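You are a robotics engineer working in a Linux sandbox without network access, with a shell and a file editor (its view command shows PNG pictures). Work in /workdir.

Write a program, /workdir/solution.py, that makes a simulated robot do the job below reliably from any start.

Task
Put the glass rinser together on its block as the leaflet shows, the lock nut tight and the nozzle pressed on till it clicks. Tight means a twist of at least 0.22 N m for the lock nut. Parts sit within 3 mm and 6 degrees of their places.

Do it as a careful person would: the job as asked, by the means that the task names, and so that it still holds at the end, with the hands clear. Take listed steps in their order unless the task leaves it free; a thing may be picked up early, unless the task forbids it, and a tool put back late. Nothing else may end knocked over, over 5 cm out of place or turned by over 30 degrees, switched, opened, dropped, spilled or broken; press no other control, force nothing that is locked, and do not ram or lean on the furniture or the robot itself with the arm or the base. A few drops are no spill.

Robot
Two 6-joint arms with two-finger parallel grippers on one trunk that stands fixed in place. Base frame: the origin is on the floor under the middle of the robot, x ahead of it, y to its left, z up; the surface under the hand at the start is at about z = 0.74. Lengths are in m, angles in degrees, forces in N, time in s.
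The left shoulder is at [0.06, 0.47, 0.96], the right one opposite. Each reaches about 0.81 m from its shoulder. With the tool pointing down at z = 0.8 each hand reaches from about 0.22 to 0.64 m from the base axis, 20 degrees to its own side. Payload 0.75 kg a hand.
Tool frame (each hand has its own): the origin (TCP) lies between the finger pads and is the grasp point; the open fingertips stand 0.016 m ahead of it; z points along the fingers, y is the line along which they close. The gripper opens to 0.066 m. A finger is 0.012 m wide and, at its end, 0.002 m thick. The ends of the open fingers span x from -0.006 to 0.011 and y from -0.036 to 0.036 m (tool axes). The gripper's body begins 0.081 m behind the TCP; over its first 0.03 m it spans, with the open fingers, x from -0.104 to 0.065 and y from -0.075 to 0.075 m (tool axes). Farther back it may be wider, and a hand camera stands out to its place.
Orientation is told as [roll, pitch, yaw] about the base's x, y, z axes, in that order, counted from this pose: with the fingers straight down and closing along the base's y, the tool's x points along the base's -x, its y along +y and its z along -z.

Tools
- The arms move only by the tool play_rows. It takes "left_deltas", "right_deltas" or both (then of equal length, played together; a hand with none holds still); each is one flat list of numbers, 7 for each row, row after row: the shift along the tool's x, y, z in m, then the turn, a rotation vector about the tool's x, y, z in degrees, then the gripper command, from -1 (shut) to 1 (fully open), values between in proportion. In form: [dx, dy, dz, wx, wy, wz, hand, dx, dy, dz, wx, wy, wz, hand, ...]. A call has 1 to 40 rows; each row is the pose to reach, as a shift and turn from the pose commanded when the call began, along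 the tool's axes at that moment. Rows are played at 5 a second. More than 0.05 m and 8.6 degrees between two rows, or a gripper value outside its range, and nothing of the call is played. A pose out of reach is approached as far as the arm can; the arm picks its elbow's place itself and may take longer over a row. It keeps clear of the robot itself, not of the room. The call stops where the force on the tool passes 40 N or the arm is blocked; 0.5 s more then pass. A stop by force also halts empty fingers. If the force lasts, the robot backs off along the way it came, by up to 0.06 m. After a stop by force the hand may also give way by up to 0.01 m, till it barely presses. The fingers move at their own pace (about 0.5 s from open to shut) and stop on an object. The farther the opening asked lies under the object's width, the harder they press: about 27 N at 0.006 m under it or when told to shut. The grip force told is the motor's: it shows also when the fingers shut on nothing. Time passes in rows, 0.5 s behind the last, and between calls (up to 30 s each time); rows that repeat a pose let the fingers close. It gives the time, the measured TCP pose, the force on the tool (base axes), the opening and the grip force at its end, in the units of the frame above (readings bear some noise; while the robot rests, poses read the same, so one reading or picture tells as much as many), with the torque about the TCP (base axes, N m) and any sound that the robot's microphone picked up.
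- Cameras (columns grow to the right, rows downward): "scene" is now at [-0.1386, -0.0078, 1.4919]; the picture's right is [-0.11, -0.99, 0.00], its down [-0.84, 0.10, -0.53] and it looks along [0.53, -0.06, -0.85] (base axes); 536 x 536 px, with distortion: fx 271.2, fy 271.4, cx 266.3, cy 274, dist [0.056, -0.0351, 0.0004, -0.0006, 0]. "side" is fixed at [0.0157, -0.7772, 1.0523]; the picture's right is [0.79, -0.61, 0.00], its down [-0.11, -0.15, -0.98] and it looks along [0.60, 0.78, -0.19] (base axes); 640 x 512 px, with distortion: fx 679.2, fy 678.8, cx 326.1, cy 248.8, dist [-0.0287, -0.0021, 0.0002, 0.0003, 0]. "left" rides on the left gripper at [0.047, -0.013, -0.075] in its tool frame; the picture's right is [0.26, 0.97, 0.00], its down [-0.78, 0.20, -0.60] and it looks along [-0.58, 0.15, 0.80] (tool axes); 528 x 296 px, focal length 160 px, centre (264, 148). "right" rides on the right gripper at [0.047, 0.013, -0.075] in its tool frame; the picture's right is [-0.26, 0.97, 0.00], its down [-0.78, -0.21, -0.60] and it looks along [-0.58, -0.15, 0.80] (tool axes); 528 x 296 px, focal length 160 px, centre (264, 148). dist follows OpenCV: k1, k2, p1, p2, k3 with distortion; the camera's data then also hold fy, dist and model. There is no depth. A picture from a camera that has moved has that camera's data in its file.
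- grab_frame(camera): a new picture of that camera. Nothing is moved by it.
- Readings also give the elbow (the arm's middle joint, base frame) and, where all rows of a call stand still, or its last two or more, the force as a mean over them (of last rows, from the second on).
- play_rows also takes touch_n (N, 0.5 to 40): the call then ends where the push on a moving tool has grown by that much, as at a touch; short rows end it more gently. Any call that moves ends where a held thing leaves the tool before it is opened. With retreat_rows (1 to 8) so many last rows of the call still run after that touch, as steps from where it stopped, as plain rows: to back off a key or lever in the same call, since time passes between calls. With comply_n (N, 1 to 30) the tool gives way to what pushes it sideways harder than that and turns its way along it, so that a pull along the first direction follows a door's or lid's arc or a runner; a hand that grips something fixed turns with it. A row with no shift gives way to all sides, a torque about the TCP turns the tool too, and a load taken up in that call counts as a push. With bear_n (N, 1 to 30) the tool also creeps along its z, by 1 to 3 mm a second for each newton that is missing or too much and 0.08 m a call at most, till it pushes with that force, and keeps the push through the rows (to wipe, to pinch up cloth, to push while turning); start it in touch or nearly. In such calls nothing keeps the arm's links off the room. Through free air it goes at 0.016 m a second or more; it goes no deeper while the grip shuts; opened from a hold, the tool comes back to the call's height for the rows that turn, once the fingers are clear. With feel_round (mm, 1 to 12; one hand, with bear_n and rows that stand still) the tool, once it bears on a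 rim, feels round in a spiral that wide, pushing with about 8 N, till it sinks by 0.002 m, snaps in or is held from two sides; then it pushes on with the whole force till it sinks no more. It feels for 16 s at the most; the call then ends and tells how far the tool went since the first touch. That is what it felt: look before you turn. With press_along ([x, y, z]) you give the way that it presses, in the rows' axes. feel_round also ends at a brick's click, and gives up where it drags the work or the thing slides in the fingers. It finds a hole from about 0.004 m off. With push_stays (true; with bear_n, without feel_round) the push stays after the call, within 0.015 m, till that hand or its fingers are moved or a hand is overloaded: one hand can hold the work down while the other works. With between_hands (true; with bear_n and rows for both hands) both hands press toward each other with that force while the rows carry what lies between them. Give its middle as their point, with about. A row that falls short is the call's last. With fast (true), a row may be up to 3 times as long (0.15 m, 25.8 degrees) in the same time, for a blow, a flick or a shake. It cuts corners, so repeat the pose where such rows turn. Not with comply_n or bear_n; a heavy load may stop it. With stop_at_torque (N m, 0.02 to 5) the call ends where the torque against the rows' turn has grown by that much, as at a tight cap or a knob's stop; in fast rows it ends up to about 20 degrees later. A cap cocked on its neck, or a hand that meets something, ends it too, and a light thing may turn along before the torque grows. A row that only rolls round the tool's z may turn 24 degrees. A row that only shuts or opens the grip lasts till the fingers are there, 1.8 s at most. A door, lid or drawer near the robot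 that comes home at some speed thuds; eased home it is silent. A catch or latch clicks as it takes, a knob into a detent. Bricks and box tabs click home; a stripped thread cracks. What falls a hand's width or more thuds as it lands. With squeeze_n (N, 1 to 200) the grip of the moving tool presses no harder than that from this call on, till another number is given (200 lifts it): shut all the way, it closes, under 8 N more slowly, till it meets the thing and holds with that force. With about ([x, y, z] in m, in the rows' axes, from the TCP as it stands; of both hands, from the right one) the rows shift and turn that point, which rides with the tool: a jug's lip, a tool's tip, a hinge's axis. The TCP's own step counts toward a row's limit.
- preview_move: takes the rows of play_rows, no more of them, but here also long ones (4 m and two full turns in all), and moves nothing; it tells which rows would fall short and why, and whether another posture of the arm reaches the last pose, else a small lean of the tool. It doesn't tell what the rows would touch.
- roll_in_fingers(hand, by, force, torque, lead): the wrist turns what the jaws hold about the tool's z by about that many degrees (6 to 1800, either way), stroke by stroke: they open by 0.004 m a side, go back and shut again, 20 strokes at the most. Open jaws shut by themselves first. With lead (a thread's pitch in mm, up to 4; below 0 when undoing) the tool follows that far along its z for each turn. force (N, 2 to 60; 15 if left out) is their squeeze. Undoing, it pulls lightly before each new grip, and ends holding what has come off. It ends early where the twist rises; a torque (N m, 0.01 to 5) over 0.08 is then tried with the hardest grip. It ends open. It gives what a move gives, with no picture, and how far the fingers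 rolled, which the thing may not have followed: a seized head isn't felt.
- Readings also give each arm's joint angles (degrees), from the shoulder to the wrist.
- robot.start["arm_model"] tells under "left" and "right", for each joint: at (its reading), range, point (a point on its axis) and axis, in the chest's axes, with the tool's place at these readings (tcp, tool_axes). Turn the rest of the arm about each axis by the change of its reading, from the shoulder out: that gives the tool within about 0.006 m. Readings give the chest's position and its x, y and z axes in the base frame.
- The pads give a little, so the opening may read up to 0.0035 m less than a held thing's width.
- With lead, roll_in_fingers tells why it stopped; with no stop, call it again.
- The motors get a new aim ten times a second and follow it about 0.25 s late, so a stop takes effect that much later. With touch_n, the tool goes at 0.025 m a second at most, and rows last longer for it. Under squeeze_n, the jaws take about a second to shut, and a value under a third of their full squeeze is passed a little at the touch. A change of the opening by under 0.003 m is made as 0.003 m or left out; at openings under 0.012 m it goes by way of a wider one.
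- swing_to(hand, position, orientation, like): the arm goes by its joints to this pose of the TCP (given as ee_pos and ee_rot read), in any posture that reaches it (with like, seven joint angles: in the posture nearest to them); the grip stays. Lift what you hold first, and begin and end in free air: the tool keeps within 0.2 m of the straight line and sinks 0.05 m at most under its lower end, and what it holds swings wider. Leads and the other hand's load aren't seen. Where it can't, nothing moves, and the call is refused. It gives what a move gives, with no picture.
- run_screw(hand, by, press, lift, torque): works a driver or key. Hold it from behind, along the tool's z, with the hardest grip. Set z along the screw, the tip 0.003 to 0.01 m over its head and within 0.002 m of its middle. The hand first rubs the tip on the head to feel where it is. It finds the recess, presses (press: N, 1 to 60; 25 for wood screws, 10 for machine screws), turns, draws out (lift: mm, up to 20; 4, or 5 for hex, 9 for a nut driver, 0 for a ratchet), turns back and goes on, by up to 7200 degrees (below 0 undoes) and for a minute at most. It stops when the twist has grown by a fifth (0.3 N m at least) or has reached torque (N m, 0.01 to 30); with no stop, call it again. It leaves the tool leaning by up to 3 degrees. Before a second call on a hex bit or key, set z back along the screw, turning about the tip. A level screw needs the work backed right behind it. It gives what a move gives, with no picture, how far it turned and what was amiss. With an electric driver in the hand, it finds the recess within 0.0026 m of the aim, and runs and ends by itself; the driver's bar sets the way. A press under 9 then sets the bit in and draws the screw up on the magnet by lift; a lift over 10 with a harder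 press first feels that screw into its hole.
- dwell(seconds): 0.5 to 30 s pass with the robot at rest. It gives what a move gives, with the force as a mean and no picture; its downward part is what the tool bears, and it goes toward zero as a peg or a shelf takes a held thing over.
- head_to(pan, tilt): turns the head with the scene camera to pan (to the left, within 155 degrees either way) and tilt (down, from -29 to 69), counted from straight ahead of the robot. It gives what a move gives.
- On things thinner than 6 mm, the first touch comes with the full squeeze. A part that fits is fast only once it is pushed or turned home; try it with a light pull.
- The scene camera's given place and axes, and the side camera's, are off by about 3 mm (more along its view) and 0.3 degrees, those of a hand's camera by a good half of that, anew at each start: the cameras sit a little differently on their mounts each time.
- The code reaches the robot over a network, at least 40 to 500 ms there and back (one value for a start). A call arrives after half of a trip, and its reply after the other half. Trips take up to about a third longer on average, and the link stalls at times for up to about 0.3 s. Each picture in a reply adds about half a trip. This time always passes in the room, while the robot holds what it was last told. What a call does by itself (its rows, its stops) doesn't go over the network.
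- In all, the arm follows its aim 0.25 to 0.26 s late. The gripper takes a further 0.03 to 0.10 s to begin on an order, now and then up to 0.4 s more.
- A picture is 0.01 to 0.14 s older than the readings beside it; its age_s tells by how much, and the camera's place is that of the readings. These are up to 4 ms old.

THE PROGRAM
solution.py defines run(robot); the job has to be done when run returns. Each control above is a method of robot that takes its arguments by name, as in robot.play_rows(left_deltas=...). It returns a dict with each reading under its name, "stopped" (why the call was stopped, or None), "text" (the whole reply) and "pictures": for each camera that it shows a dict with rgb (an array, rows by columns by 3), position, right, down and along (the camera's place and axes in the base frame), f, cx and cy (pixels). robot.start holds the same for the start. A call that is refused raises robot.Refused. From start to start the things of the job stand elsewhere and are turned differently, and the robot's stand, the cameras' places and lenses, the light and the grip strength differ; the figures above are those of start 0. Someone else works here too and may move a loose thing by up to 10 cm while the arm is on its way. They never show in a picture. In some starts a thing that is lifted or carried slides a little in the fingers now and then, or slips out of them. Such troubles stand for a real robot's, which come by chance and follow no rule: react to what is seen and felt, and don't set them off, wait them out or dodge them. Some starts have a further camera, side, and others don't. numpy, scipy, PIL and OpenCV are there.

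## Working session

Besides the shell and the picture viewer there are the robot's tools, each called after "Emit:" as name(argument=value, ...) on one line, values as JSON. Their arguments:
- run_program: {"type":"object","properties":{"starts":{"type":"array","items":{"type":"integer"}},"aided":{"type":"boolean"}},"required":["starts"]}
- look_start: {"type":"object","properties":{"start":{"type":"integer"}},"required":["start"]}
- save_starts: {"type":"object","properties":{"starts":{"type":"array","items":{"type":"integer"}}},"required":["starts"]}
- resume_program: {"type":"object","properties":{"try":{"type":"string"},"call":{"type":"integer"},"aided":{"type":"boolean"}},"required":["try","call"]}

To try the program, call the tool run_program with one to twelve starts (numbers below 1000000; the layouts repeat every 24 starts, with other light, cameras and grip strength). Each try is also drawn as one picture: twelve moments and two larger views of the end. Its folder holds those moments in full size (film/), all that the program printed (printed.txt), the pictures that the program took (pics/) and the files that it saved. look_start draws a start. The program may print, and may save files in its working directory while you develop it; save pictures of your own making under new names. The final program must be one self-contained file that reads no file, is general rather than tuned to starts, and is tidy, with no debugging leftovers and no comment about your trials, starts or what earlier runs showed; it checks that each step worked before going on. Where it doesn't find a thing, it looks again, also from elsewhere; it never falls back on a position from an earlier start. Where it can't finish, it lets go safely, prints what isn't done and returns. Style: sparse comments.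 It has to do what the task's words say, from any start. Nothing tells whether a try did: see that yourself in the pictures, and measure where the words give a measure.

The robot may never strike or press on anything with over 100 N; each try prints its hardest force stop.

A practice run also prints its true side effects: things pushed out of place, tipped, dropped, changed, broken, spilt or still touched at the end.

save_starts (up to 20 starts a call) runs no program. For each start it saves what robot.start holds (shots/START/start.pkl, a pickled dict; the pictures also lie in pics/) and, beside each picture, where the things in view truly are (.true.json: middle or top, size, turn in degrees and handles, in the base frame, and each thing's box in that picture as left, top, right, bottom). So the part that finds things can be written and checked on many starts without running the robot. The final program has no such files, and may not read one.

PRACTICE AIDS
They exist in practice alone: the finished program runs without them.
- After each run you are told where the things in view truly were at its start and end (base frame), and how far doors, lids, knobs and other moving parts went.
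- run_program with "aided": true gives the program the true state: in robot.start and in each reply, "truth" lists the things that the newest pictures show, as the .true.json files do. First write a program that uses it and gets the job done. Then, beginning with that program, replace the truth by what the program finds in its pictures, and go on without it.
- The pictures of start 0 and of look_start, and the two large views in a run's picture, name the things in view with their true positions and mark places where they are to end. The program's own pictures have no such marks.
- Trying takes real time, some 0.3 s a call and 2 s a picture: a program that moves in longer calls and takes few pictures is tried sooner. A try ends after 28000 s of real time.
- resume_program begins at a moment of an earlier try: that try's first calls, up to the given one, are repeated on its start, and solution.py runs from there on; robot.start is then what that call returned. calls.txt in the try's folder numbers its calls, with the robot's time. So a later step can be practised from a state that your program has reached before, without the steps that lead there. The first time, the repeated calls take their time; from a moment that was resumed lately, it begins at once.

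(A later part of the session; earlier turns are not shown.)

View /workdir/dev/m.png

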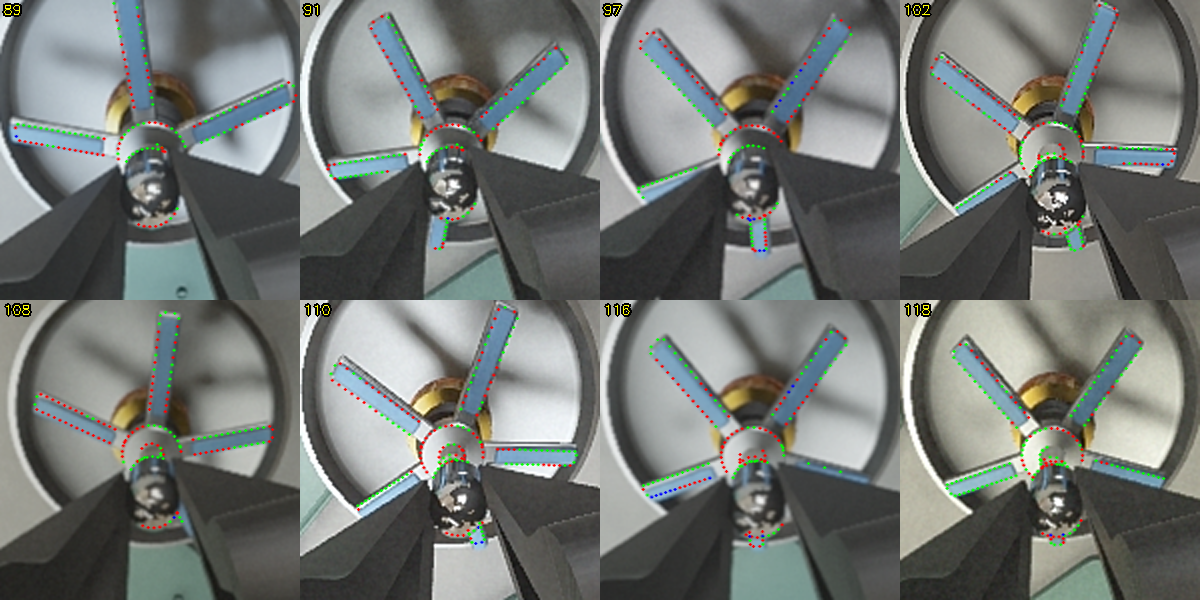

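```bash
cd /workdir/src; wc -l *.py; cat job.py
```

```text
   146 arm.py
    33 devlog.py
    44 devtail.py
    27 exp1.py
    15 exp10.py
    20 exp11.py
     7 exp12.py
    11 exp13.py
    21 exp14.py
    17 exp15.py
    15 exp16.py
    18 exp17.py
    23 exp18.py
    16 exp19.py
    28 exp2.py
    15 exp20.py
    18 exp21.py
    18 exp22.py
    16 exp23.py
     9 exp24.py
    28 exp3.py
    18 exp4.py
    14 exp5.py
   113 exp6.py
    25 exp7.py
   118 exp8.py
    36 exp9.py
   111 grasp.py
   631 job.py
   108 kin.py
   237 search.py
    58 shapes.py
    26 simplearm.py
   358 vis.py
  2398 total

# ---------------------------------------------------------------- the job
# Where a hand looks from its tray's middle (forward, outward), from how far, with what turn and lean.
TRAY_LOOKS = [(-0.14, 0.13, 0.2, 0, 0), (-0.04, 0.15, 0.18, -35, 0), (-0.04, 0.04, 0.22, -10, 15),
              (0, 0, 0.17, 20, 0), (-0.1, -0.02, 0.17, 45, 0)]
# Close looks at a part: turn, lean, and how far aside from the arm's own bearing the hand leans.
CLOSE_LOOKS = [(0, 25, -40), (0, 25, 40), (0, 0, 0)]
# Where a part is tried while it catches, in mm.
NUDGES = [(0, 0), (1.2, 0), (-0.6, 1), (-0.6, -1)]
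NUT_SEAT, PITCH, TIGHT, FLAT = 67 * MM, 2 * MM, 0.22, 36 * DEG


class Stuck(Exception):
    """The job cannot go on."""


class Job:
    def __init__(self, robot):
        self.robot, self.bench = robot, Bench()
        self.arms = {hand: Arm(robot, hand) for hand in SIDE}
        self.arm, self.held, self.stack_views = self.arms['left'], None, []
        self.hold, self.home, self.bore, self.tries = None, None, 0.0, 0

    # ------------------------------------------------------------ moving and looking
    def look(self, camera=None):
        camera = camera or self.arm.hand
        picture = self.robot.grab_frame(camera=camera)['pictures'][camera]
        return View(camera, picture, {hand: (arm.linkage, arm.q, arm.width) for hand, arm in self.arms.items()})

    def lifted(self, T, height):
        """The pose raised till the hand and its load are over that height, and drawn back into reach."""
        points = gripper(self.arm.opening) + ([apply(self.held.pose, self.held.shape.skin)] if self.held else [])
        T = shifted(T, UP * max(height - apply(T, np.vstack(points))[:, 2].min(), 0))
        while stretch(self.arm.hand, T) > REACH + 6 * MM:
            T = shifted(T, 2 * MM * unit(shoulder(self.arm.hand) - T[:3, 3] + HAND * T[:3, 2]) * [1, 1, 0])
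        return T

    def rise(self):
        T = self.arm.target
        self.arm.move(self.lifted(T, self.bench.ceiling(T[:3, 3], T[:3, 3]) + 0.012), speed=0.06)

    def travel(self, goal):
        arm = self.arm
        height = self.bench.ceiling(arm.target[:3, 3], goal[:3, 3]) + 0.02
        up, over = self.lifted(arm.target, height), self.lifted(goal, height)
        first, last = arm.linkage.readings(up), arm.linkage.readings(over)
        t = np.linspace(0, 1, int(max(np.linalg.norm((over - up)[:3, 3]) / 0.027, abs(last - first).max() / 5 / DEG)) + 3)
        way = [self.lifted(frame(arm.linkage.tool(first + s * (last - first))[:3, :3], (up + s * (over - up))[:3, 3]), height)
               for s in (3 * t ** 2 - 2 * t ** 3)[1:]]
        arm.follow(eased(arm.target, up, 0.15) + way + eased(over, goal, 0.1))

    def look_at(self, p, distance, turn=0, lean=0, aside=0):
        hand = self.arm.hand
        T = facing(hand, p, distance, turn * DEG * SIDE[hand], lean * DEG, bearing(hand, p) + aside * DEG)
        self.travel(self.lifted(T, self.bench.ceiling(p, T[:3, 3]) + 0.02))
        return self.look()

    def rest_pose(self, hand):
        return tool_pose([0.33, 0.47 * SIDE[hand], 0.93], 0)

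    def park(self):
        self.travel(self.rest_pose(self.arm.hand))

    def use(self, hand):
        if hand != self.arm.hand:
            self.park()
            self.arm, self.stack_views = self.arms[hand], []

    def nearer_hand(self, p):
        return 'left' if p[1] > 0 else 'right'

    def survey(self):
        bench, views = self.bench, []
        for hand, arm in self.arms.items():
            arm.swing(self.rest_pose(hand))
        self.robot.head_to(pan=(0, 12, -12)[self.tries % 3], tilt=52 - 2 * self.tries)
        if not bench.lay_out(self.look('scene')):
            raise Mishap('the trays and the block were not found')
        for hand in ('right', 'left'):
            self.use(hand)
            views += [self.look_at(bench[hand + ' tray'].pose[:3, 3] + [x, y * SIDE[hand], 0], far, turn + 7 * self.tries, lean)
                      for x, y, far, turn, lean in TRAY_LOOKS]
            views += [self.look_at(bench['block'].middle, 0.15, -25, 10), self.look_at(STATION, 0.13, 50)]
            bench.hue(views[-1], 'teal')
        quality = bench.calibrate(views)
        say('calibrated', np.array(quality) * 100, *[np.degrees(a.linkage.offsets.value) for a in self.arms.values()])  # dev
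        if min(quality) < 0.6:
            for arm in self.arms.values():
                arm.linkage = Linkage(arm.hand, arm.linkage.told_mount)
            raise Mishap('the hand cameras do not agree with the arms')
        for name in COLOURS:
            if name in PARTS:
                hand = PARTS[name].hand
                side = SIDE[hand] * (BENCH[:, 1] - bench['block'].middle[1]) > -0.07
                bench.find(name, [view for view in views if view.name == hand], side, 0.4)
                report(bench, name)  # dev
        marks = [t for t in bench if t.name not in ('leaflet', 'spring', 'nozzle', 'plunger', 'star')]
        for mark in marks:
            mark.put(mark.pose, [4 * MM, 4 * MM, 0, 0, 0, 2 * DEG])
        unknowns = [u for arm in self.arms.values() for u in (arm.linkage.offsets, arm.linkage.foot_error)]
        adjust(list(product(views, marks)), unknowns + [mark.motion for mark in marks], (2, 1.5, 1.2), bench)
        self.home = bench['block'].pose[:3, 3]

    def recheck(self, views, but):
        """Keep up with loose parts that have been moved."""
        bench = self.bench
        for name in COLOURS:
            if name != but and name not in bench.stack and name in bench.things:
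                shown = [view for view in views if Sighting(view, bench[name], bench).share > 0.7]
                place = bench[name].middle
                if shown and near(place, 0.15, bench[but].middle) and bench.fit(bench[name], shown) < least_edges(name):
                    bench.find(name, views, near(place, 0.13), 0.5)
                    say('  moved?', name); report(bench, name)  # dev

    def inspect(self, name):
        """Look at a part from close by, where it was last seen."""
        place = self.bench[name].middle
        far = 0.08 + 1.3 * SHAPES[name].radius
        views = [self.look_at(place, far, turn + 10 * self.tries, lean, aside) for turn, lean, aside in CLOSE_LOOKS]
        found = self.bench.find(name, views, near(place, 0.025), 0.42)
        report(self.bench, name)  # dev
        if found:
            self.recheck(views, name)
        elif not self.bench.find(name, views, near(place, 0.15), 0.42):
            self.search(name, place)
        return found

    def search(self, name, place):
        """Look over the table from other places, the nearest first."""
        spots = [np.array([x, y, TABLE]) for x in (0.3, 0.42, 0.54) for y in np.arange(-0.5, 0.51, 0.2)]
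        for spot in sorted(spots, key=lambda p: np.linalg.norm(p - place + [0.04, 0, 0])):
            self.use(self.nearer_hand(spot))
            views = [self.look_at(spot, 0.17, turn + 10 * self.tries) for turn in (-30, 30)]
            found = self.bench.find(name, views, near(spot, 0.22), 0.5)
            say('  search', spot * 1e3); report(self.bench, name)  # dev
            if found:
                return
        raise Stuck(f'the {name} is nowhere to be seen')

    def approach(self, name, hand):
        """Find a loose thing with the hand that is to take it."""
        for _ in range(5):
            if name not in self.bench.things:
                self.search(name, self.bench[hand + ' tray'].middle)
            place = self.bench[name].middle
            self.use(hand if near(shoulder(hand), 0.62, place) else self.nearer_hand(place))
            if self.inspect(name):
                return
        raise Mishap(f'the {name} was not found')

    # ------------------------------------------------------------ the block
    def fetch_block(self):
        """Spread the fingers in the block's pocket, and draw it to where both hands reach straight down on it."""
        for _ in range(4):
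            self.approach('block', self.nearer_hand(self.home))
            arm, start = self.arm, self.bench['block'].pose[:3, 3]
            if near(STATION, 0.014, start):
                return
            corner = np.array([STATION[0], start[1], TABLE])
            way = np.vstack([np.linspace(start, corner, 20), np.linspace(corner, STATION, 10)])
            loose = [t for t in self.bench if t.name in PARTS and near(t.middle, t.shape.radius + 0.067, way).any()]
            if loose:
                self.pick(loose[0].name)
                self.set_aside()
                continue
            inside = facing(arm.hand, start + UP * 0.038, 8 * MM) @ frame(p=[-3 * MM, 0, 0])
            arm.opening = 0.008
            self.travel(shifted(inside, UP * 0.02))
            arm.move(inside, speed=0.04)
            arm.grip(0.022, squeeze_n=200)
            say('  spread', arm.width / MM, arm.reply[arm.hand + '_finger_force'], arm.miss(TIP) / MM)  # dev
            arm.move(shifted(inside, corner - start), shifted(inside, STATION - start), speed=0.08)
            say('  drawn', arm.width / MM, arm.reply[arm.hand + '_finger_force'], arm.miss(TIP) / MM)  # dev
            arm.move(shifted(arm.target, -arm.miss(TIP) * [1, 1, 0]), speed=0.04)
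            arm.move(arm.pose, speed=0.04)
            arm.grip(0)
            self.rise()
            arm.opening = OPEN
            self.bench['block'].put(shifted(self.bench['block'].pose, STATION - start))
        raise Mishap('the block does not come along')

    def shove(self, end):
        """Push the block by its side, between the open fingers, and see where it has got to."""
        start, dish = self.axis, self.bench['dish']
        way = unit(end - start)
        poses = [facing(self.arm.hand, p + UP * 0.016, TIP[2], lean=23 * DEG, yaw=np.arctan2(way[1], way[0]))
                 for p in (start - 0.068 * way, start - 0.055 * way, end - 0.038 * way, end - 0.09 * way)]
        self.travel(poses[0])
        self.arm.move(*poses[1:], speed=0.04)
        stack = [(self.bench[name], self.bench[name].pose) for name in self.bench.stack]
        for thing, pose in stack:
            thing.put(shifted(pose, end - start))
        self.view_stack()
        for span in (28 * MM, 7 * MM):
            edges = self.bench.fit(dish, self.stack_views, span)
        moved = (self.axis if edges > 0.4 else end) - start
        for thing, pose in stack:
            thing.put(shifted(pose, moved))
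        say('  shoved', end * 1e3, edges, off(dish), tr('block'))  # dev

    def return_block(self):
        corner = np.array([self.axis[0], self.home[1], TABLE])
        if near(STATION, 0.03, self.axis) and not near(corner, 0.012, self.axis):
            self.use('right' if corner[1] > self.axis[1] else 'left')
            self.shove(corner)
        self.use(self.nearer_hand(self.home))
        self.shove(self.home)
        if not near(self.home, 0.04, self.axis):
            raise Mishap('the block is not back in its place')

    # ------------------------------------------------------------ carrying
    def pick(self, name):
        part, bench = PARTS[name], self.bench
        if not (self.over_stack(name, 0.02) and bench[name].pose[2, 3] > TABLE + 0.02):
            self.approach(name, part.hand)
        arm, thing = self.arm, bench[name]
        if name == 'spring' and not upright(thing.pose) and thing.pose[:2, 2] @ (thing.middle - shoulder(arm.hand))[:2] > 0:
            thing.put(thing.pose @ frame(rot_y(np.pi), UP * thing.shape.height))
        hold, arm.opening = best_hold(arm, thing, bench, (1.5 - 0.5 * self.tries) * MM)
        self.travel(shifted(thing.pose @ hold, UP * 0.025))
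        edges = bench.fit(thing, [self.look()], 2 * MM, rise=0)
        say('  over', name, edges, off(thing))  # dev
        if edges < least_edges(name):
            raise Mishap(f'the {name} has been moved')
        goal = thing.pose @ hold
        arm.settle(goal, TIP, MM, UP * 0.008, tries=6)
        if name == 'boot' and upright(thing.pose):
            self.feel_flats(thing)
            goal, hold = arm.target, inverse(thing.pose) @ arm.target
        edges = bench.fit(thing, [self.look()], 2 * MM, rise=0)
        say('  at', name, edges, off(thing))  # dev
        arm.grip(0, squeeze_n=part.squeeze)
        say('  grip', arm.width / MM, arm.reply[arm.hand + '_finger_force'])  # dev
        if not 0.75 * part.width - 1.5 < arm.width / MM < part.width + 2.5:
            raise Mishap(f'the {name} is not in the fingers')
        missed = apply(inverse(arm.pose), apply(thing.pose @ hold, PAD)) - PAD
        thing.put(shifted(inverse(hold), missed * [1, 0, 1]))
        thing.hand, self.held, arm.snapped = arm.hand, thing, False
        arm.move(shifted(goal, UP * 0.025), speed=0.05)
        self.hold = thing.pose
        self.check_hold(1.5 * MM)
        self.hold = thing.pose

    @property
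    def holding(self):
        return self.held and self.arm.opening == 0 and self.arm.width / MM > 0.6 * PARTS[self.held.name].width - 1

    def fit_hold(self, view, aside, slide, pivot):
        """Fit the held part to the view, allowing it to have moved by about this much between the pads."""
        thing, down, dish = self.held, -self.arm.pose[2], self.held.name == 'dish'
        turns = {'ball': (0, 0, 0), 'dish': (4, 3, 0), 'star': (1, 2 * pivot, 2)}.get(thing.name, (1, pivot, 0))
        aside += 2.5 * MM * dish
        thing.put(self.hold, [aside, (1.2 if dish else 0.4) * MM, slide, *np.radians(turns)], frame(rot_y(np.arctan2(down[0], down[2])), PAD))
        moves = grid((2 * aside, 0.6 * MM), 0, (2 * slide, MM), (8 * DEG * dish, 0.7 * DEG), (2 * turns[1] * DEG, 2 * DEG), 0)
        thing.motion.value = moves[sweep(thing, [view], moves, self.bench).argmax()]
        adjust([(view, thing)], [thing.motion], (3, 2, 1.5, 1.2), self.bench)
        edges = agreement(thing, [view], self.bench)
        say('  in hand', thing.motion.value * np.r_[[1e3] * 3, [57.3] * 3], edges, off(thing, view))  # dev
        return edges, thing.pose

    def check_hold(self, aside=0.5 * MM):
        """See how the part lies in the fingers."""
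        view = self.look()
        if not self.holding:
            raise Mishap(f'the {self.held.name} has slipped out')
        edges, pose = self.fit_hold(view, aside, MM, 1.5 if COLOURS[self.held.name] == 'steel' else 3)
        if edges < 0.5:
            better, moved = self.fit_hold(view, MM, 5 * MM, 13)
< truncated lines 305-355 >
...nch.stack:
            if name not in ('ball', 'spring') and max(Sighting(v, bench[name], bench).share for v in self.stack_views) > 0.15:
                edges = bench.fit(bench[name], self.stack_views, 3 * MM, 0, 3 * DEG * (name in ('plunger', 'star')))
                say('  stack', name, edges, off(bench[name]))  # dev
        if bench.stack == ['block']:
            bench.turn(bench['block'], self.stack_views)

    def bore_redness(self):
        mouth = apply(self.bench['body'].pose, grid((3 * MM, MM), (3 * MM, MM), 0) + UP * 0.049)
        red, green, _ = np.mean([np.log(sample(view.rgb, view.project(mouth)) / self.bench.whites[view.name] + 6)
                                 for view in self.stack_views], (0, 1))
        say('  bore', float(red - green), 'before', float(self.bore))  # dev
        return red - green

    def fit_on_stack(self, thing):
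        """Fit a part from its seat upward, also askew. Gives how well its edges agree where they do so best."""
        part, seat, fits = PARTS[thing.name], thing.pose, []
        askew = (22 if thing.name in ('seal', 'washer') else 4) * DEG
        for tilt in [np.zeros(3)] + [rot_z(k * np.pi / 3)[:, 0] * askew for k in range(6)]:
            for rise in (0, *np.arange(4, part.entry - part.seat + 3, 3)):
                thing.put(shifted(seat, UP * rise * MM) @ frame(rot(tilt)))
                edges = self.bench.fit(thing, self.stack_views, (6 if rise else 2.5) * MM, 1.5 * MM, 3 * DEG + askew / 4 * any(tilt))
                fits.append((edges - 0.08 * (rise > 0), thing.pose))
            edges, pose = max(fits, key=lambda fit: fit[0])
            if edges > 0.6:
                break
        thing.put(pose)
        say('  SEATED?', thing.name, fits[0][0], edges, 'tint', self.bench.tint(thing, self.stack_views), 'high', (pose - seat)[2, 3] / MM, off(thing))  # dev
        return edges

    def seated(self, name):
        """Whether the part is to be seen in its place. If it hangs higher up on the stack, it is noted there."""
        bench, part = self.bench, PARTS[name]
        self.view_stack()
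        last_seen = bench[name]
        seat = apply(bench[part.on].pose, UP * (TABLE + part.seat * MM - bench[part.on].pose[2, 3]))
        turn = heading((last_seen if name == 'star' else bench[part.on]).pose)
        thing = bench.things[name] = Thing(name, SHAPES[name], frame(rot_z(turn), seat))
        if name in ('ball', 'spring'):
            seen = fitting = (self.bore_redness() - self.bore) * (1 if name == 'ball' else -1) > 0.12
        else:
            edges = self.fit_on_stack(thing)
            seen, fitting = edges > 0.33 and (name == 'star' or bench.tint(thing, self.stack_views) > 0.35), edges > 0.42
        if seen and fitting and thing.pose[2, 3] < seat[2] + 3.5 * MM:
            thing.put(frame(thing.pose[:3, :3] if name == 'star' else rot_z(turn), [*thing.middle[:2], seat[2]]))
            bench.stack.append(name)
        elif not seen:
            bench.things[name] = last_seen
            self.lose(last_seen)
        self.follow_stack()
        if bench.stack[-1] == name and name in ('body', 'ball'):
            self.bore = self.bore_redness()
        return name in bench.stack

    def lose(self, thing):
        """Expect the part on the table, under where it was last."""
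        thing.put(frame(p=[*thing.middle[:2], TABLE]))

    def stir(self, at, start, end):
        """Go down in small circles, which works a part off the steps in the shank, the pocket and its own hole."""
        t = np.linspace(0, 1, 31)[1:]
        circles = np.c_[2 * np.cos(10 * np.pi * t), 2 * np.sin(10 * np.pi * t), 6 * np.sin(4 * np.pi * t) * (self.held.name in HEXAGONS)]
        circles *= np.clip(8 * np.minimum(t, 1 - t), 0, 1)[:, None]
        self.arm.follow([at(start + s * (end - 2.5 - start), *circle) for s, circle in zip(t, circles)], rest=0)
        self.arm.move(at(end), speed=0.008)

    def goes_in(self, entry):
        """Lead the held part down from the pose in which it meets the stack. If it catches, come back up."""
        arm, thing = self.arm, self.held
        hold, depths = inverse(thing.pose), PARTS[thing.name].depths

        def at(depth, x=0, y=0, turn=0):
            return entry @ frame(rot_z(turn * DEG), np.array([x, y, -depth]) * MM) @ hold

        arm.settle(at(-2.5), thing.pose[:3, 3], 0.65 * MM, UP * 0.006, tries=8)
        arm.move(at(depths[0]), speed=0.02)
        for start, end in zip(depths, depths[1:]):
            self.stir(at, start, end)
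            self.check_hold()
            short = (arm.pose @ thing.pose - entry)[2, 3] / MM + end
            say('  down', end, 'short', short, arm.miss(PAD) / MM, arm.reply[arm.hand + '_contact_force'], tr(thing.name), tr(PARTS[thing.name].on))  # dev
            if short > 2.3 + 0.2 * end + self.tries:
                say('CAUGHT', thing.name)  # dev
                arm.move(at(-6), speed=0.03)
                self.check_hold()
                return False
        return True

    def insert(self):
        arm, thing, bench = self.arm, self.held, self.bench
        base, entry = bench[PARTS[thing.name].on], TABLE + PARTS[thing.name].entry * MM

        def on_axis(z):
            return apply(base.pose, UP * (z - base.pose[2, 3]))

        def at(z):
            return frame(turn, on_axis(z)) @ inverse(thing.pose)

        # With its flats in line with the nut's, the boot would be pressed into the nut; crosswise it stays on top.
        yaws = np.arange(0, 360, 10) * DEG
        if thing.name == 'boot':
            yaws = heading(bench['nut'].pose) + np.arange(0.5, 10) * FLAT
        if thing.name == 'body':
            yaws = heading(base.pose) + (np.arange(0, 360, 60) + (0, 8, -8, 20, -20)[self.tries]) * DEG
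        turn, _ = setting(arm, thing.pose, on_axis(entry), yaws)
        top = max(entry, base.pose[2, 3] + base.shape.height)
        self.travel(self.lifted(at(top), bench.ceiling(base.middle, base.middle) + 0.012))
        self.check_hold()
        arm.move(at(top + 0.01), speed=0.06)
        self.check_hold()
        if top > entry + 5 * MM:
            arm.settle(at(top + 2.5 * MM), thing.pose[:3, 3], MM, UP * 0.006)
        self.trial(frame(turn, on_axis(entry)))  # dev
        for x, y in NUDGES:
            if strain(arm, at(entry)) < np.inf and self.goes_in(frame(turn, on_axis(entry) + [x * MM, y * MM, 0])):
                return
        raise Mishap(f'the {thing.name} catches on the {base.name}')

    def mount(self, name):
        if not self.held:
            self.use(PARTS[name].hand)
            if name != 'nozzle' and self.tries and self.over_stack(name, 0.07) and self.seated(name):
                return
        if self.held and self.tries or not self.stack_views:
            self.view_stack()
            self.follow_stack()
        if not self.held:
            self.pick(name)
        if not fit_to_mount(self.arm, name, inverse(self.held.pose), 6):
            self.set_aside()
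            raise Mishap(f'the {name} had to be taken anew')
        self.keep(name + '_held')  # dev
        self.insert()
        if name == 'nozzle':
            return self.click()
        self.let_go()
        if not self.seated(name):
            raise Mishap(f'the {name} is not in its place')

    # ------------------------------------------------------------ nut and nozzle
    def straddle(self, p, roll, opening, within):
        """Bring the fingertips down on both sides of p, with the wrist at this roll."""
        arm = self.arm
        arm.opening = opening
        arm.roll(roll - arm.goal[5], 110 * DEG)
        arm.settle(tool_pose(p + UP * TIP[2], bearing(arm.hand, p) - roll), TIP * UP, within, UP * 0.008)

    def grip_nut(self, roll):
        arm, nut = self.arm, self.bench['nut']
        arm.grip(0.058)
        arm.roll(roll - arm.goal[5], 110 * DEG)
        edges = self.bench.fit(nut, [self.look()], 4 * MM, 0.3 * MM)
        say('  nut', edges, off(nut))  # dev
        p = nut.pose[:3, 3]
        self.straddle(np.r_[p[:2], max(p[2], TABLE + NUT_SEAT) + 2.5 * MM], roll, 0.058, 0.8 * MM)
        arm.grip(0, squeeze_n=200)
        if not 0.033 < arm.width < 0.0385:
            raise Mishap('the nut is not in the fingers')

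    def over_nut(self):
        p = self.bench['nut'].pose[:3, 3]
        self.travel(tool_pose(p + UP * (TIP[2] + 8 * MM), bearing(self.arm.hand, p)))

    def screw(self):
        self.use('left')
        arm, nut, idle = self.arm, self.bench['nut'], []
        self.over_nut()
        for _ in range(10):
            self.grip_nut(-150 * DEG)
            arm.roll(300 * DEG, 45 * DEG, stop_at_torque=0.15)
            stiff = arm.reply['stopped'] or arm.twist > np.median(idle or [0.2]) + 0.15
            say('  stroke', arm.q[5] / DEG, arm.twist, arm.width / MM, arm.reply['stopped'])  # dev
            idle += [] if stiff else [arm.twist]
            sunk = min(PITCH * (arm.q[5] / DEG + 150) / 360, nut.pose[2, 3] - TABLE - NUT_SEAT)
            nut.put(shifted(nut.pose, -UP * sunk))
            if stiff:
                self.recover()
                self.over_nut()
                if self.tighten(np.median(idle or [0.1])):
                    self.let_go()
                    nut.put(shifted(nut.pose, UP * (TABLE + NUT_SEAT - nut.pose[2, 3])))
                    self.stack_views = []
                    return
        raise Mishap('the nut does not get tight')

    def tighten(self, idle):
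        """Turn in small steps, bearing down so that the block does not turn along. Gives whether the nut is tight."""
        arm, twists, tight = self.arm, [0], False
        self.grip_nut(-110 * DEG)
        arm.press(5, 10, 15)
        while not tight and len(twists) < (35 if max(twists) > 0.15 else 20):
            arm.roll((1.5 if max(twists) > 0.12 else 4) * DEG, 10 * DEG)
            twists.append(arm.twist - idle)
            tight = min(twists[-3:]) > 1.4 * TIGHT or sum(twists[-8:]) / 8 > 1.25 * TIGHT
        self.look(); say('  twists', np.array(twists) * 100, 'idle', idle, tr('nut'), tr('body'), tr('block'))  # dev
        arm.roll(-DEG, 10 * DEG)
        arm.press(10, 0, -3)
        return tight

    def feel_flats(self, thing):
        """Find the flats of a ten-sided ring by its width, and turn the open fingers square to them."""
        arm, opening, headings, widths = self.arm, self.arm.opening, [], []
        arm.relax()
        for step in (-2.5, 1, 1, 1, 1, 1):
            arm.roll(step * FLAT / 6, 30 * DEG)
            arm.grip(0, squeeze_n=7)
            if abs(arm.width / MM + 2 - PARTS[thing.name].width) > 5:
                raise Mishap(f'the {thing.name} is not in the fingers')
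            headings.append(np.arctan2(arm.pose[1, 1], arm.pose[0, 1]))
            widths.append(arm.width / MM)
            arm.grip(opening)
        wave = np.mean((np.mean(widths) - widths) * np.exp(2j * np.pi * np.array(headings) / FLAT))
        flats = np.angle(wave) * FLAT / (2 * np.pi)
        self.look(); say('  flats', thing.name, np.array(widths), abs(wave), 'err', wrap(flats / DEG - TRUTH.get(thing.name, {'yaw': 0})['yaw'] + 18, 36), arm.miss(TIP) / MM)  # dev
        thing.put(frame(rot_z(flats), thing.pose[:3, 3]))
        arm.roll((headings[-1] - flats) % FLAT - FLAT, 30 * DEG)

    def feel_nut(self):
        self.use('left')
        self.over_nut()
        self.straddle(self.bench['nut'].pose[:3, 3] + UP * 4.5 * MM, 0, 0.05, MM)
        self.feel_flats(self.bench['nut'])
        self.let_go()

    def click(self):
        """The plunger gives way to a slow push, so push briskly."""
        arm, nozzle = self.arm, self.held
        seat = self.axis + UP * PARTS['nozzle'].seat * MM
        home = shifted(arm.target, seat - apply(arm.target, nozzle.pose[:3, 3]))
        arm.move(shifted(arm.target, -UP * 3 * MM), speed=0.015)
        self.keep('click')  # dev
        arm.move(shifted(home, UP * 4 * MM), speed=0.015)
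        for force in (12.5, 15, 18, 21, 25):
            arm.follow([home], -UP * force)
            say('  press', force, arm.miss(PAD) / MM, arm.reply[arm.hand + '_contact_force'], tr('nozzle'), tr('plunger'), tr('boot'))  # dev
            arm.move(shifted(home, UP * min(arm.pose[2, 3] - home[2, 3] + 2 * MM, 4 * MM)), speed=0.01)
            if arm.snapped:
                break
            self.stir(lambda depth, x=0, y=0, _=0: shifted(home, np.array([x, y, -depth]) * MM), -7, -4)
        self.let_go()
        if not arm.snapped:
            raise Stuck('the nozzle does not click')
        nozzle.put(frame(p=seat))
        self.bench.stack.append('nozzle')

    def straighten(self):
        """Pressing may leave the plunger leaning in its bore; stand it up by the nozzle."""
        for roll in (0, 90 * DEG, 0):
            self.view_stack()
            self.follow_stack()
            say('  lean', (self.bench['nozzle'].middle - self.axis)[:2] / MM, *[tr(n) for n in ('nut', 'boot', 'plunger', 'star', 'nozzle')])  # dev
            if near(self.axis, 3.5 * MM, self.bench['nozzle'].middle):
                return
            self.straddle(self.axis + UP * 0.109, roll, 0.03, 0.5 * MM)
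            self.arm.grip(0, squeeze_n=15)
            self.let_go()

    # ------------------------------------------------------------ the whole
    def recover(self):
        """Get clear after a mishap, with the part if it is still held."""
        thing = self.held
        if self.holding:
            self.rise()
        else:
            self.let_go()
            if thing:
                self.lose(thing)
        self.arm.swing(shifted(self.arm.target, UP * 0.008))

    def attempt(self, step, *arguments):
        for self.tries in range(5):
            try:
                if self.tries:
                    self.recover()
                return step(*arguments)
            except (Mishap, self.robot.Refused) as mishap:
                reason = str(mishap)
                say('MISHAP', reason)  # dev
        raise Stuck(reason)

    def steps(self):
        yield 'find the parts', self.survey
        yield 'bring the block within reach', self.fetch_block
        for name in PARTS:
            yield f'fit the {name}', self.mount, name
            if name == 'nut':
                yield 'tighten the nut', self.screw
                yield 'feel the flats of the nut', self.feel_nut
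        yield 'stand the nozzle upright', self.straighten
        yield 'put the block back', self.return_block

    def leave(self):
        if self.held:
            self.set_aside()
        self.let_go()
        self.park()


def run(robot):
    job = Job(robot)
    todo = list(job.steps())
    todo = job.resume(todo)  # dev
    try:
        while todo:
            job.keep(todo[0][0])  # dev
            job.attempt(*todo[0][1:])
            todo.pop(0)
    except Stuck as reason:
        print(f'Stopped: {reason}. Not done: ' + ', '.join(step[0] for step in todo))
    try:
        job.attempt(job.leave)
    except Stuck as reason:
        print(f'The hand is not parked: {reason}')
```

```bash
cd /workdir/src; sed -n 268,325p job.py; cat arm.py grasp.py
```

```text
            better, moved = self.fit_hold(view, MM, 5 * MM, 13)
            if better > edges + 0.17:
                self.hold = pose = moved
        self.held.put(pose)

    def let_go(self):
        arm, thing = self.arm, self.held
        if thing:
            thing.hand, self.held = None, None
            thing.put(arm.pose @ thing.pose)
        if arm.opening == 0:
            arm.grip(np.clip(arm.width + 0.01, 0.014, OPEN))
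        self.rise()
        arm.opening = OPEN

    def set_aside(self):
        """Put the part down on the free table: upright if the hold allows it, else with its top toward the arm."""
        arm, thing = self.arm, self.held
        others = self.bench.obstacles(thing)
        spot = max((np.array([0.34, y * SIDE[arm.hand], TABLE]) for y in (0.17, 0.21, 0.25, 0.29, 0.33)),
                   key=lambda p: min(np.linalg.norm((others - p)[:, :2], axis=1).min(), 0.06))
        tilt = 0 if slant(inverse(thing.pose)) < 40 * DEG or thing.name not in LYING else LYING[thing.name] * DEG
        poses = [frame(rot_z(bearing(arm.hand, spot)) @ rot_y(-tilt) @ rot_z(yaw), spot) @ inverse(thing.pose)
                 for yaw in np.arange(0, 360, 5) * DEG]
        T = min(poses, key=lambda T: strain(arm, T) + slant(T) / DEG)
        T = shifted(T, UP * (TABLE + MM - apply(T, np.vstack(gripper(arm.width) + [apply(thing.pose, thing.shape.skin)]))[:, 2].min()))
        self.travel(shifted(T, UP * 0.01))
        arm.move(T, speed=0.03)
        self.let_go()

    # ------------------------------------------------------------ the stack
    @property
    def axis(self):
        """Where the stack stands on the table."""
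        name = [name for name in ('block', 'body', 'dish') if name in self.bench.stack][-1]
        return np.r_[self.bench[name].pose[:2, 3], TABLE]

    def over_stack(self, name, within):
        return name in self.bench.things and near(self.axis, within, self.bench[name].middle)

    def view_stack(self):
        """Look down on the stack from two places."""
        T = self.lifted(facing(self.arm.hand, self.axis, 0), max(self.bench.ceiling(self.axis, self.axis), TABLE + 0.07) + 0.02)
        self.stack_views = []
        for ahead in (0.038, 0):
            self.travel(self.lifted(T @ frame(p=[-ahead, 0, 0]), 0))
            self.stack_views.append(self.look())

    def follow_stack(self):
        """Bring the places of the mounted parts up to date."""
        bench = self.bench
        for name in bench.stack:
            if name not in ('ball', 'spring') and max(Sighting(v, bench[name], bench).share for v in self.stack_views) > 0.15:
                edges = bench.fit(bench[name], self.stack_views, 3 * MM, 0, 3 * DEG * (name in ('plunger', 'star')))
                say('  stack', name, edges, off(bench[name]))  # dev
        if bench.stack == ['block']:
            bench.turn(bench['block'], self.stack_views)


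# ---------------------------------------------------------------- arms
SAG = np.array([0, 2.55, 2.1, 3, 3, 0]) * DEG
FRICTION = np.array([0.3, 0.25, 0.25, 0.05, 0.1, 0.2]) * DEG
LOAD_FRICTION = np.array([0, 1.0, 0.8, 0, 0, 0]) * DEG
STIFFNESS = np.array([90, 265, 227, 40, 37, 20])
OPEN = 0.066


class Mishap(Exception):
    """A step went wrong, and may be tried again."""


def between(start, goal, shares):
    turn, shift = rotvec(goal[:3, :3] @ start[:3, :3].T), goal[:3, 3] - start[:3, 3]
    return [frame(rot(turn * s) @ start[:3, :3], start[:3, 3] + shift * s) for s in shares]


def steps(start, goal, length, angle):
    step = inverse(start) @ goal
    return int(np.ceil(max(np.linalg.norm(step[:3, 3]) / length, np.linalg.norm(rotvec(step[:3, :3])) / angle, 1e-6)))


def eased(start, goal, speed):
    t = np.linspace(0, 1, max(steps(start, goal, speed * 0.2 / 1.5, 7 * DEG / 1.5), 2) + 1)[1:]
    return between(start, goal, 3 * t ** 2 - 2 * t ** 3)


class Arm:
    """Brings a soft arm to true poses, by aiming ahead of its sag and friction."""

    def __init__(self, robot, hand):
        self.robot, self.hand, self.reply = robot, hand, robot.start
        picture = robot.start['pictures'][hand]
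        self.linkage = Linkage(hand, inverse(read_pose(robot.start, hand)) @ camera_pose(picture))
        self.aim, self.goal, self.opening, self.snapped = self.q, self.q, OPEN, False
        self.trim, self.way, self.borne = np.zeros(3), np.zeros(6), np.zeros(6)

    @property
    def q(self):
        return joints(self.hand, read_pose(self.reply, self.hand))

    @property
    def pose(self):
        return self.linkage.tool(self.q)

    @property
    def target(self):
        return self.linkage.tool(self.goal)

    @property
    def width(self):
        return self.reply[self.hand + '_grip_width']

    @property
    def twist(self):
        return self.reply[self.hand + '_moment'][2]

    def lead(self, q, push=(0, 0, 0)):
        """How far the aim has to lie ahead of the joints, for them to go on turning and to push with that force."""
        tool, points, axes = chain(self.hand, q)
        lever = np.cross(axes, points[3] + 0.1 * tool[:3, 2] - points)[:, 2]
        return (SAG * lever + self.way * (FRICTION + LOAD_FRICTION * abs(lever)) - self.borne +
                np.cross(axes, tool[:3, 3] - points) @ push / STIFFNESS)

    def command(self, control, **arguments):
        self.reply = getattr(self.robot, control)(**arguments)
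        self.snapped |= any(line.startswith('heard') and ('snap' in line or 'click' in line)
                            for line in self.reply['text'].splitlines())
        if self.reply['stopped']:
            self.aim, self.goal, self.way = self.q, self.q, np.zeros(6)
            self.borne = self.borne + self.lead(self.q)
            if 'stop_at_torque' not in arguments:
                raise Mishap(self.reply['stopped'])

    def play(self, aims, turn=8.3 * DEG, **options):
        start = last = forward(self.hand, self.aim)
        poses = []
        for T in [forward(self.hand, aim) for aim in aims]:
            poses += between(last, T, np.linspace(0, 1, steps(last, T, 0.048, turn) + 1)[1:])
            last = T
        for first in range(0, len(poses), 40):
            rows = []
            for T in poses[first:first + 40]:
                step = inverse(start) @ T
                rows += [*step[:3, 3], *np.degrees(rotvec(step[:3, :3])), 2 * self.opening / OPEN - 1]
            self.command('play_rows', **{self.hand + '_deltas': [float(v) for v in rows]}, **options)
            start = T
        self.aim = aims[-1]

    def follow(self, poses, pushes=(0, 0, 0), rest=1, **options):
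        last, aims = self.goal, []
        for T, push in zip(poses, np.broadcast_to(pushes, (len(poses), 3))):
            self.goal = self.linkage.readings(T)
            turning = abs(self.goal - last) > 0.02 * DEG
            self.way, last = np.where(turning, np.sign(self.goal - last), self.way), np.where(turning, self.goal, last)
            q = self.linkage.readings(shifted(T, rot_z(self.goal[0]) @ self.trim))
            aims.append(q + self.lead(q, push))
        self.robot.note.update(goal=self.goal, way=self.way, aim=aims[-1], hand=self.hand, trim=self.trim)  # dev
        self.play(aims + aims[-1:] * rest, **options)

    def move(self, *goals, speed=0.2, **options):
        self.follow(sum((eased(a, b, speed) for a, b in zip((self.target,) + goals, goals)), []), **options)

    def miss(self, point):
        return apply(self.pose, point) - apply(self.target, point)

    def settle(self, goal, point, within, hop, tries=10):
        """Come down on the goal again and again, till this point of the tool lands close enough to its place."""
        aside = rot_z(self.goal[0])[:, 1] * 0.3 * MM
        for k in range(tries):
            self.move(shifted(goal, hop + aside), goal, speed=0.03)
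            miss = self.miss(point)
            self.trim = np.clip(self.trim - 0.5 * np.clip(miss @ rot_z(self.goal[0]), -3 * MM, 3 * MM), -6 * MM, 6 * MM)
            say('    settle', miss @ rot_z(self.goal[0]) / MM, 'trim', self.trim / MM)  # dev
            if np.linalg.norm(miss * [1, 1, 0.3]) < within * (1 + 1.5 * (k / tries) ** 2):
                break

    def press(self, *forces):
        """Bear down with one force after the other, from the height that the tool has reached."""
        here = shifted(self.target, UP * self.miss(np.zeros(3)))
        self.goal = self.linkage.readings(shifted(here, UP * 5 * MM))
        self.follow([here] * len(forces), -np.outer(forces, UP))

    def relax(self):
        """Stop aiming ahead of the friction, so that the arm does not creep on while the fingers work."""
        self.way = np.zeros(6)
        self.follow([self.target])

    def swing(self, goal):
        self.goal, self.way = self.linkage.readings(goal), np.zeros(6)
        self.borne, self.trim = np.zeros(6), np.zeros(3)
        self.aim = self.goal + self.lead(self.goal)
        T = forward(self.hand, self.aim)
        angles = Rotation.from_matrix(T[:3, :3] @ DOWN_POSE).as_euler('xyz', degrees=True)
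        self.command('swing_to', hand=self.hand, position=T[:3, 3].tolist(), orientation=angles.tolist())

    def roll(self, by, rate, **options):
        rows = [[0, 0, 0, 0, 0, float(a / DEG), 2 * self.opening / OPEN - 1]
                for a in np.linspace(0, by, max(int(np.ceil(abs(by) / (0.2 * rate))), 1) + 1)[1:]]
        self.aim, self.goal = self.aim + np.eye(6)[5] * by, self.goal + np.eye(6)[5] * by
        self.command('play_rows', **{self.hand + '_deltas': sum(rows, [])}, **options)

    def grip(self, opening, **options):
        self.opening = opening
        self.play([self.aim] * 2, **options)

# ---------------------------------------------------------------- holds
# hand: the one that looks for it first; width, pad: its width and the pads' height where it is held;
# on: the part that it goes on; entry, depths, seat: the height over the table where its foot meets that part,
# the stages by which it is led on from there, and where it ends. In mm and N.
Part = namedtuple('Part', 'hand width pad squeeze on entry depths seat')
PARTS = {'body': Part('left', 25, 37, 25, 'block', 40, (3, 9), 26),
         'ball': Part('left', 12, 6, 8, 'body', 76, (0,), 30),
         'spring': Part('left', 12, 12, 6, 'body', 76, (5,), 42),
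         'plunger': Part('left', 9, 45, 15, 'body', 76, (3, 10), 60),
         'seal': Part('left', 50, 1.5, 5, 'body', 76, (2, 8, 16), 56),
         'dish': Part('right', 4, 10, 27, 'body', 76, (2.5, 11), 60),
         'washer': Part('left', 40, 1, 10, 'body', 76, (2.5, 5), 64),
         'nut': Part('left', 38, 7, 20, 'body', 76, (3,), 75),
         'boot': Part('left', 27, 9, 6, 'plunger', 96, (5, 13), 79),
         'star': Part('right', 7, 2, 27, 'plunger', 114, (2, 8, 14), 95.5),
         'nozzle': Part('right', 17, 9, 27, 'plunger', 114, (3,), 104)}
TIP, PAD = np.array([1, 0, 16.6]) * MM, np.array([1, 0, 12.6]) * MM
HOUSINGS = [np.array(list(product(*spans))) * MM for spans in (((-104, 68), (-75, 75), (-150, -81)),
                                                                ((30, 68), (-38, 38), (-81, -62)))]
BULK = np.array(list(product((-58, 15), (-49, 49), (-141, -97)))) * MM
DECK_EDGE = np.array([0.194, np.inf, 0.878])
REACH = 0.586
STATION = np.array([0.335, 0.005, TABLE])


def gripper(*openings):
    """Convex pieces that hold the hand while its fingers go between these openings; the blades come first."""
    return [np.vstack([both_fingers(piece, w)[side] for w in openings]) for piece in FINGER for side in (0, 1)] + HOUSINGS


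def slant(T):
    return np.arccos(np.clip(-T[2, 2], -1, 1))


def strain(arm, T):
    """How awkward a pose is for the arm, which has to keep the bulk of its hand off the robot's own deck."""
    q = arm.linkage.readings(T)
    gap = (apply(forward(arm.hand, q) if T[0, 3] < 0.4 else T, BULK) - DECK_EDGE).max(1).min() / MM
    q = q / DEG
    if (stretch(arm.hand, T) > REACH or gap < 3 or q[1] > 68 or q[2] > 155 or not 15 < q[4] < 115 or
            abs(q[3]) > 100 or abs(q[5]) > 125):
        return np.inf
    return 0.03 * abs(q[5]) + 0.03 * abs(q[3]) + 0.3 * max(35 - q[4], 0) + 0.6 * max(20 - gap, 0)


def facing(hand, p, distance, turn=0.0, lean=0.0, yaw=None):
    """The tool pointing at p from that far, leaning more if the arm's reach asks for it."""
    for tilt in np.arange(lean, 70 * DEG, DEG):
        T = tool_pose(p, bearing(hand, p) if yaw is None else yaw, tilt) @ frame(rot_z(-turn), [0, 0, -distance])
        if stretch(hand, T) < REACH - 5 * MM:
            break
    return T


def setting(arm, held, p, yaws=np.arange(0, 360, 10) * DEG):
    """The easiest turn in which the hand can lower a part upright through p, and its strain."""
    strains = [max(strain(arm, frame(rot_z(yaw), p + UP * z) @ inverse(held)) for z in (0.012, -0.012)) for yaw in yaws]
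    return rot_z(yaws[np.argmin(strains)]), min(strains)


def holds(hand, thing):
    """Tool poses in the part's own frame, with the pads on it."""
    pad = UP * PARTS[thing.name].pad * MM
    for yaw in np.arange(0, 360, 72 if thing.name == 'star' else 10) * DEG:
        out = {'dish': [0, 0.0606 * SIDE[hand], 0], 'star': [0.023, 0, 0]}.get(thing.name, [0, 0, 0])
        for lean in np.arange(-20, 45, 4) if upright(thing.pose) else np.arange(-135, 136, 5):
            yield tool_pose(pad + rot_z(yaw) @ out, yaw, lean * DEG) @ frame(p=-PAD)


def fit_to_mount(arm, name, hold, leeway=0):
    """Whether the part can go on the stack as it is held."""
    most = {'nozzle': 10, 'spring': 58, 'plunger': 58, 'body': 58, 'boot': 52}.get(name, 45) + leeway
    return slant(hold) < most * DEG and setting(arm, inverse(hold), STATION + UP * PARTS[name].entry * MM)[1] < 20 + leeway


def best_hold(arm, thing, bench, clear_of_floor):
    """The hold and the opening that keep the hand farthest from other things, at the least lean."""
    width, options = PARTS[thing.name].width * MM, []
    floor = bench.floor(thing.middle[None], thing.name)[0]
    points = bench.obstacles(thing)
    points = points[near(thing.middle, 0.2, points)]
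    for gap, gap_cost in ((6 * MM, 0), (3.5 * MM, 4)):
        opening = max(width + 2 * gap, 13 * MM)
        pieces = gripper(width, opening)
        planes = [ConvexHull(piece).equations for piece in pieces]
        for hold, aside in product(holds(arm.hand, thing), (0, -2.5, 2.5)):
            T = thing.pose @ hold @ frame(p=[aside * MM, 0, 0])
            if slant(T) < 45 * DEG and abs(T[2, 1]) < 0.4:
                lift = max(floor + clear_of_floor - apply(T, np.vstack(pieces[:2]))[:, 2].min(), 0)
                T = shifted(T, UP * lift)
                cost = (max(strain(arm, T), strain(arm, shifted(T, UP * 0.02))) + 30 * abs(T[2, 1]) + gap_cost +
                        (0.1 * slant(T) + 0.2 * slant(hold)) / DEG + 0.4 * (lift / MM) ** 2 + 2 * abs(aside))
                if cost < np.inf and apply(T, np.vstack(pieces[2:]))[:, 2].min() > floor + 8 * MM:
                    options.append((cost, T, opening, planes))
    best = np.inf, None, None
    for cost, T, opening, planes in sorted(options, key=lambda option: option[0]):
        if cost > best[0]:
            break
        seen, hold = apply(inverse(T), points), inverse(thing.pose) @ T
        clear = min((seen @ p[:, :3].T + p[:, 3]).max(1).min() - 3 * MM * (k > 1) for k, p in enumerate(planes))
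        cost += 1.5 * max(5 - clear / MM, 0) ** 2
        if cost < best[0]:
            cost += 25 * (not fit_to_mount(arm, thing.name, hold))
        if cost < best[0]:
            best = cost, hold, opening
            info = clear / MM, slant(T) / DEG, slant(hold) / DEG, joints(arm.hand, T)[5] / DEG, opening / MM, apply(hold, PAD) / MM  # dev
    if best[1] is None:
        raise Mishap(f'the {thing.name} lies out of reach')
    say('  hold cost', best[0], 'clear, slant, lean, q5, opening, pad', *info)  # dev
    return best[1:]
```

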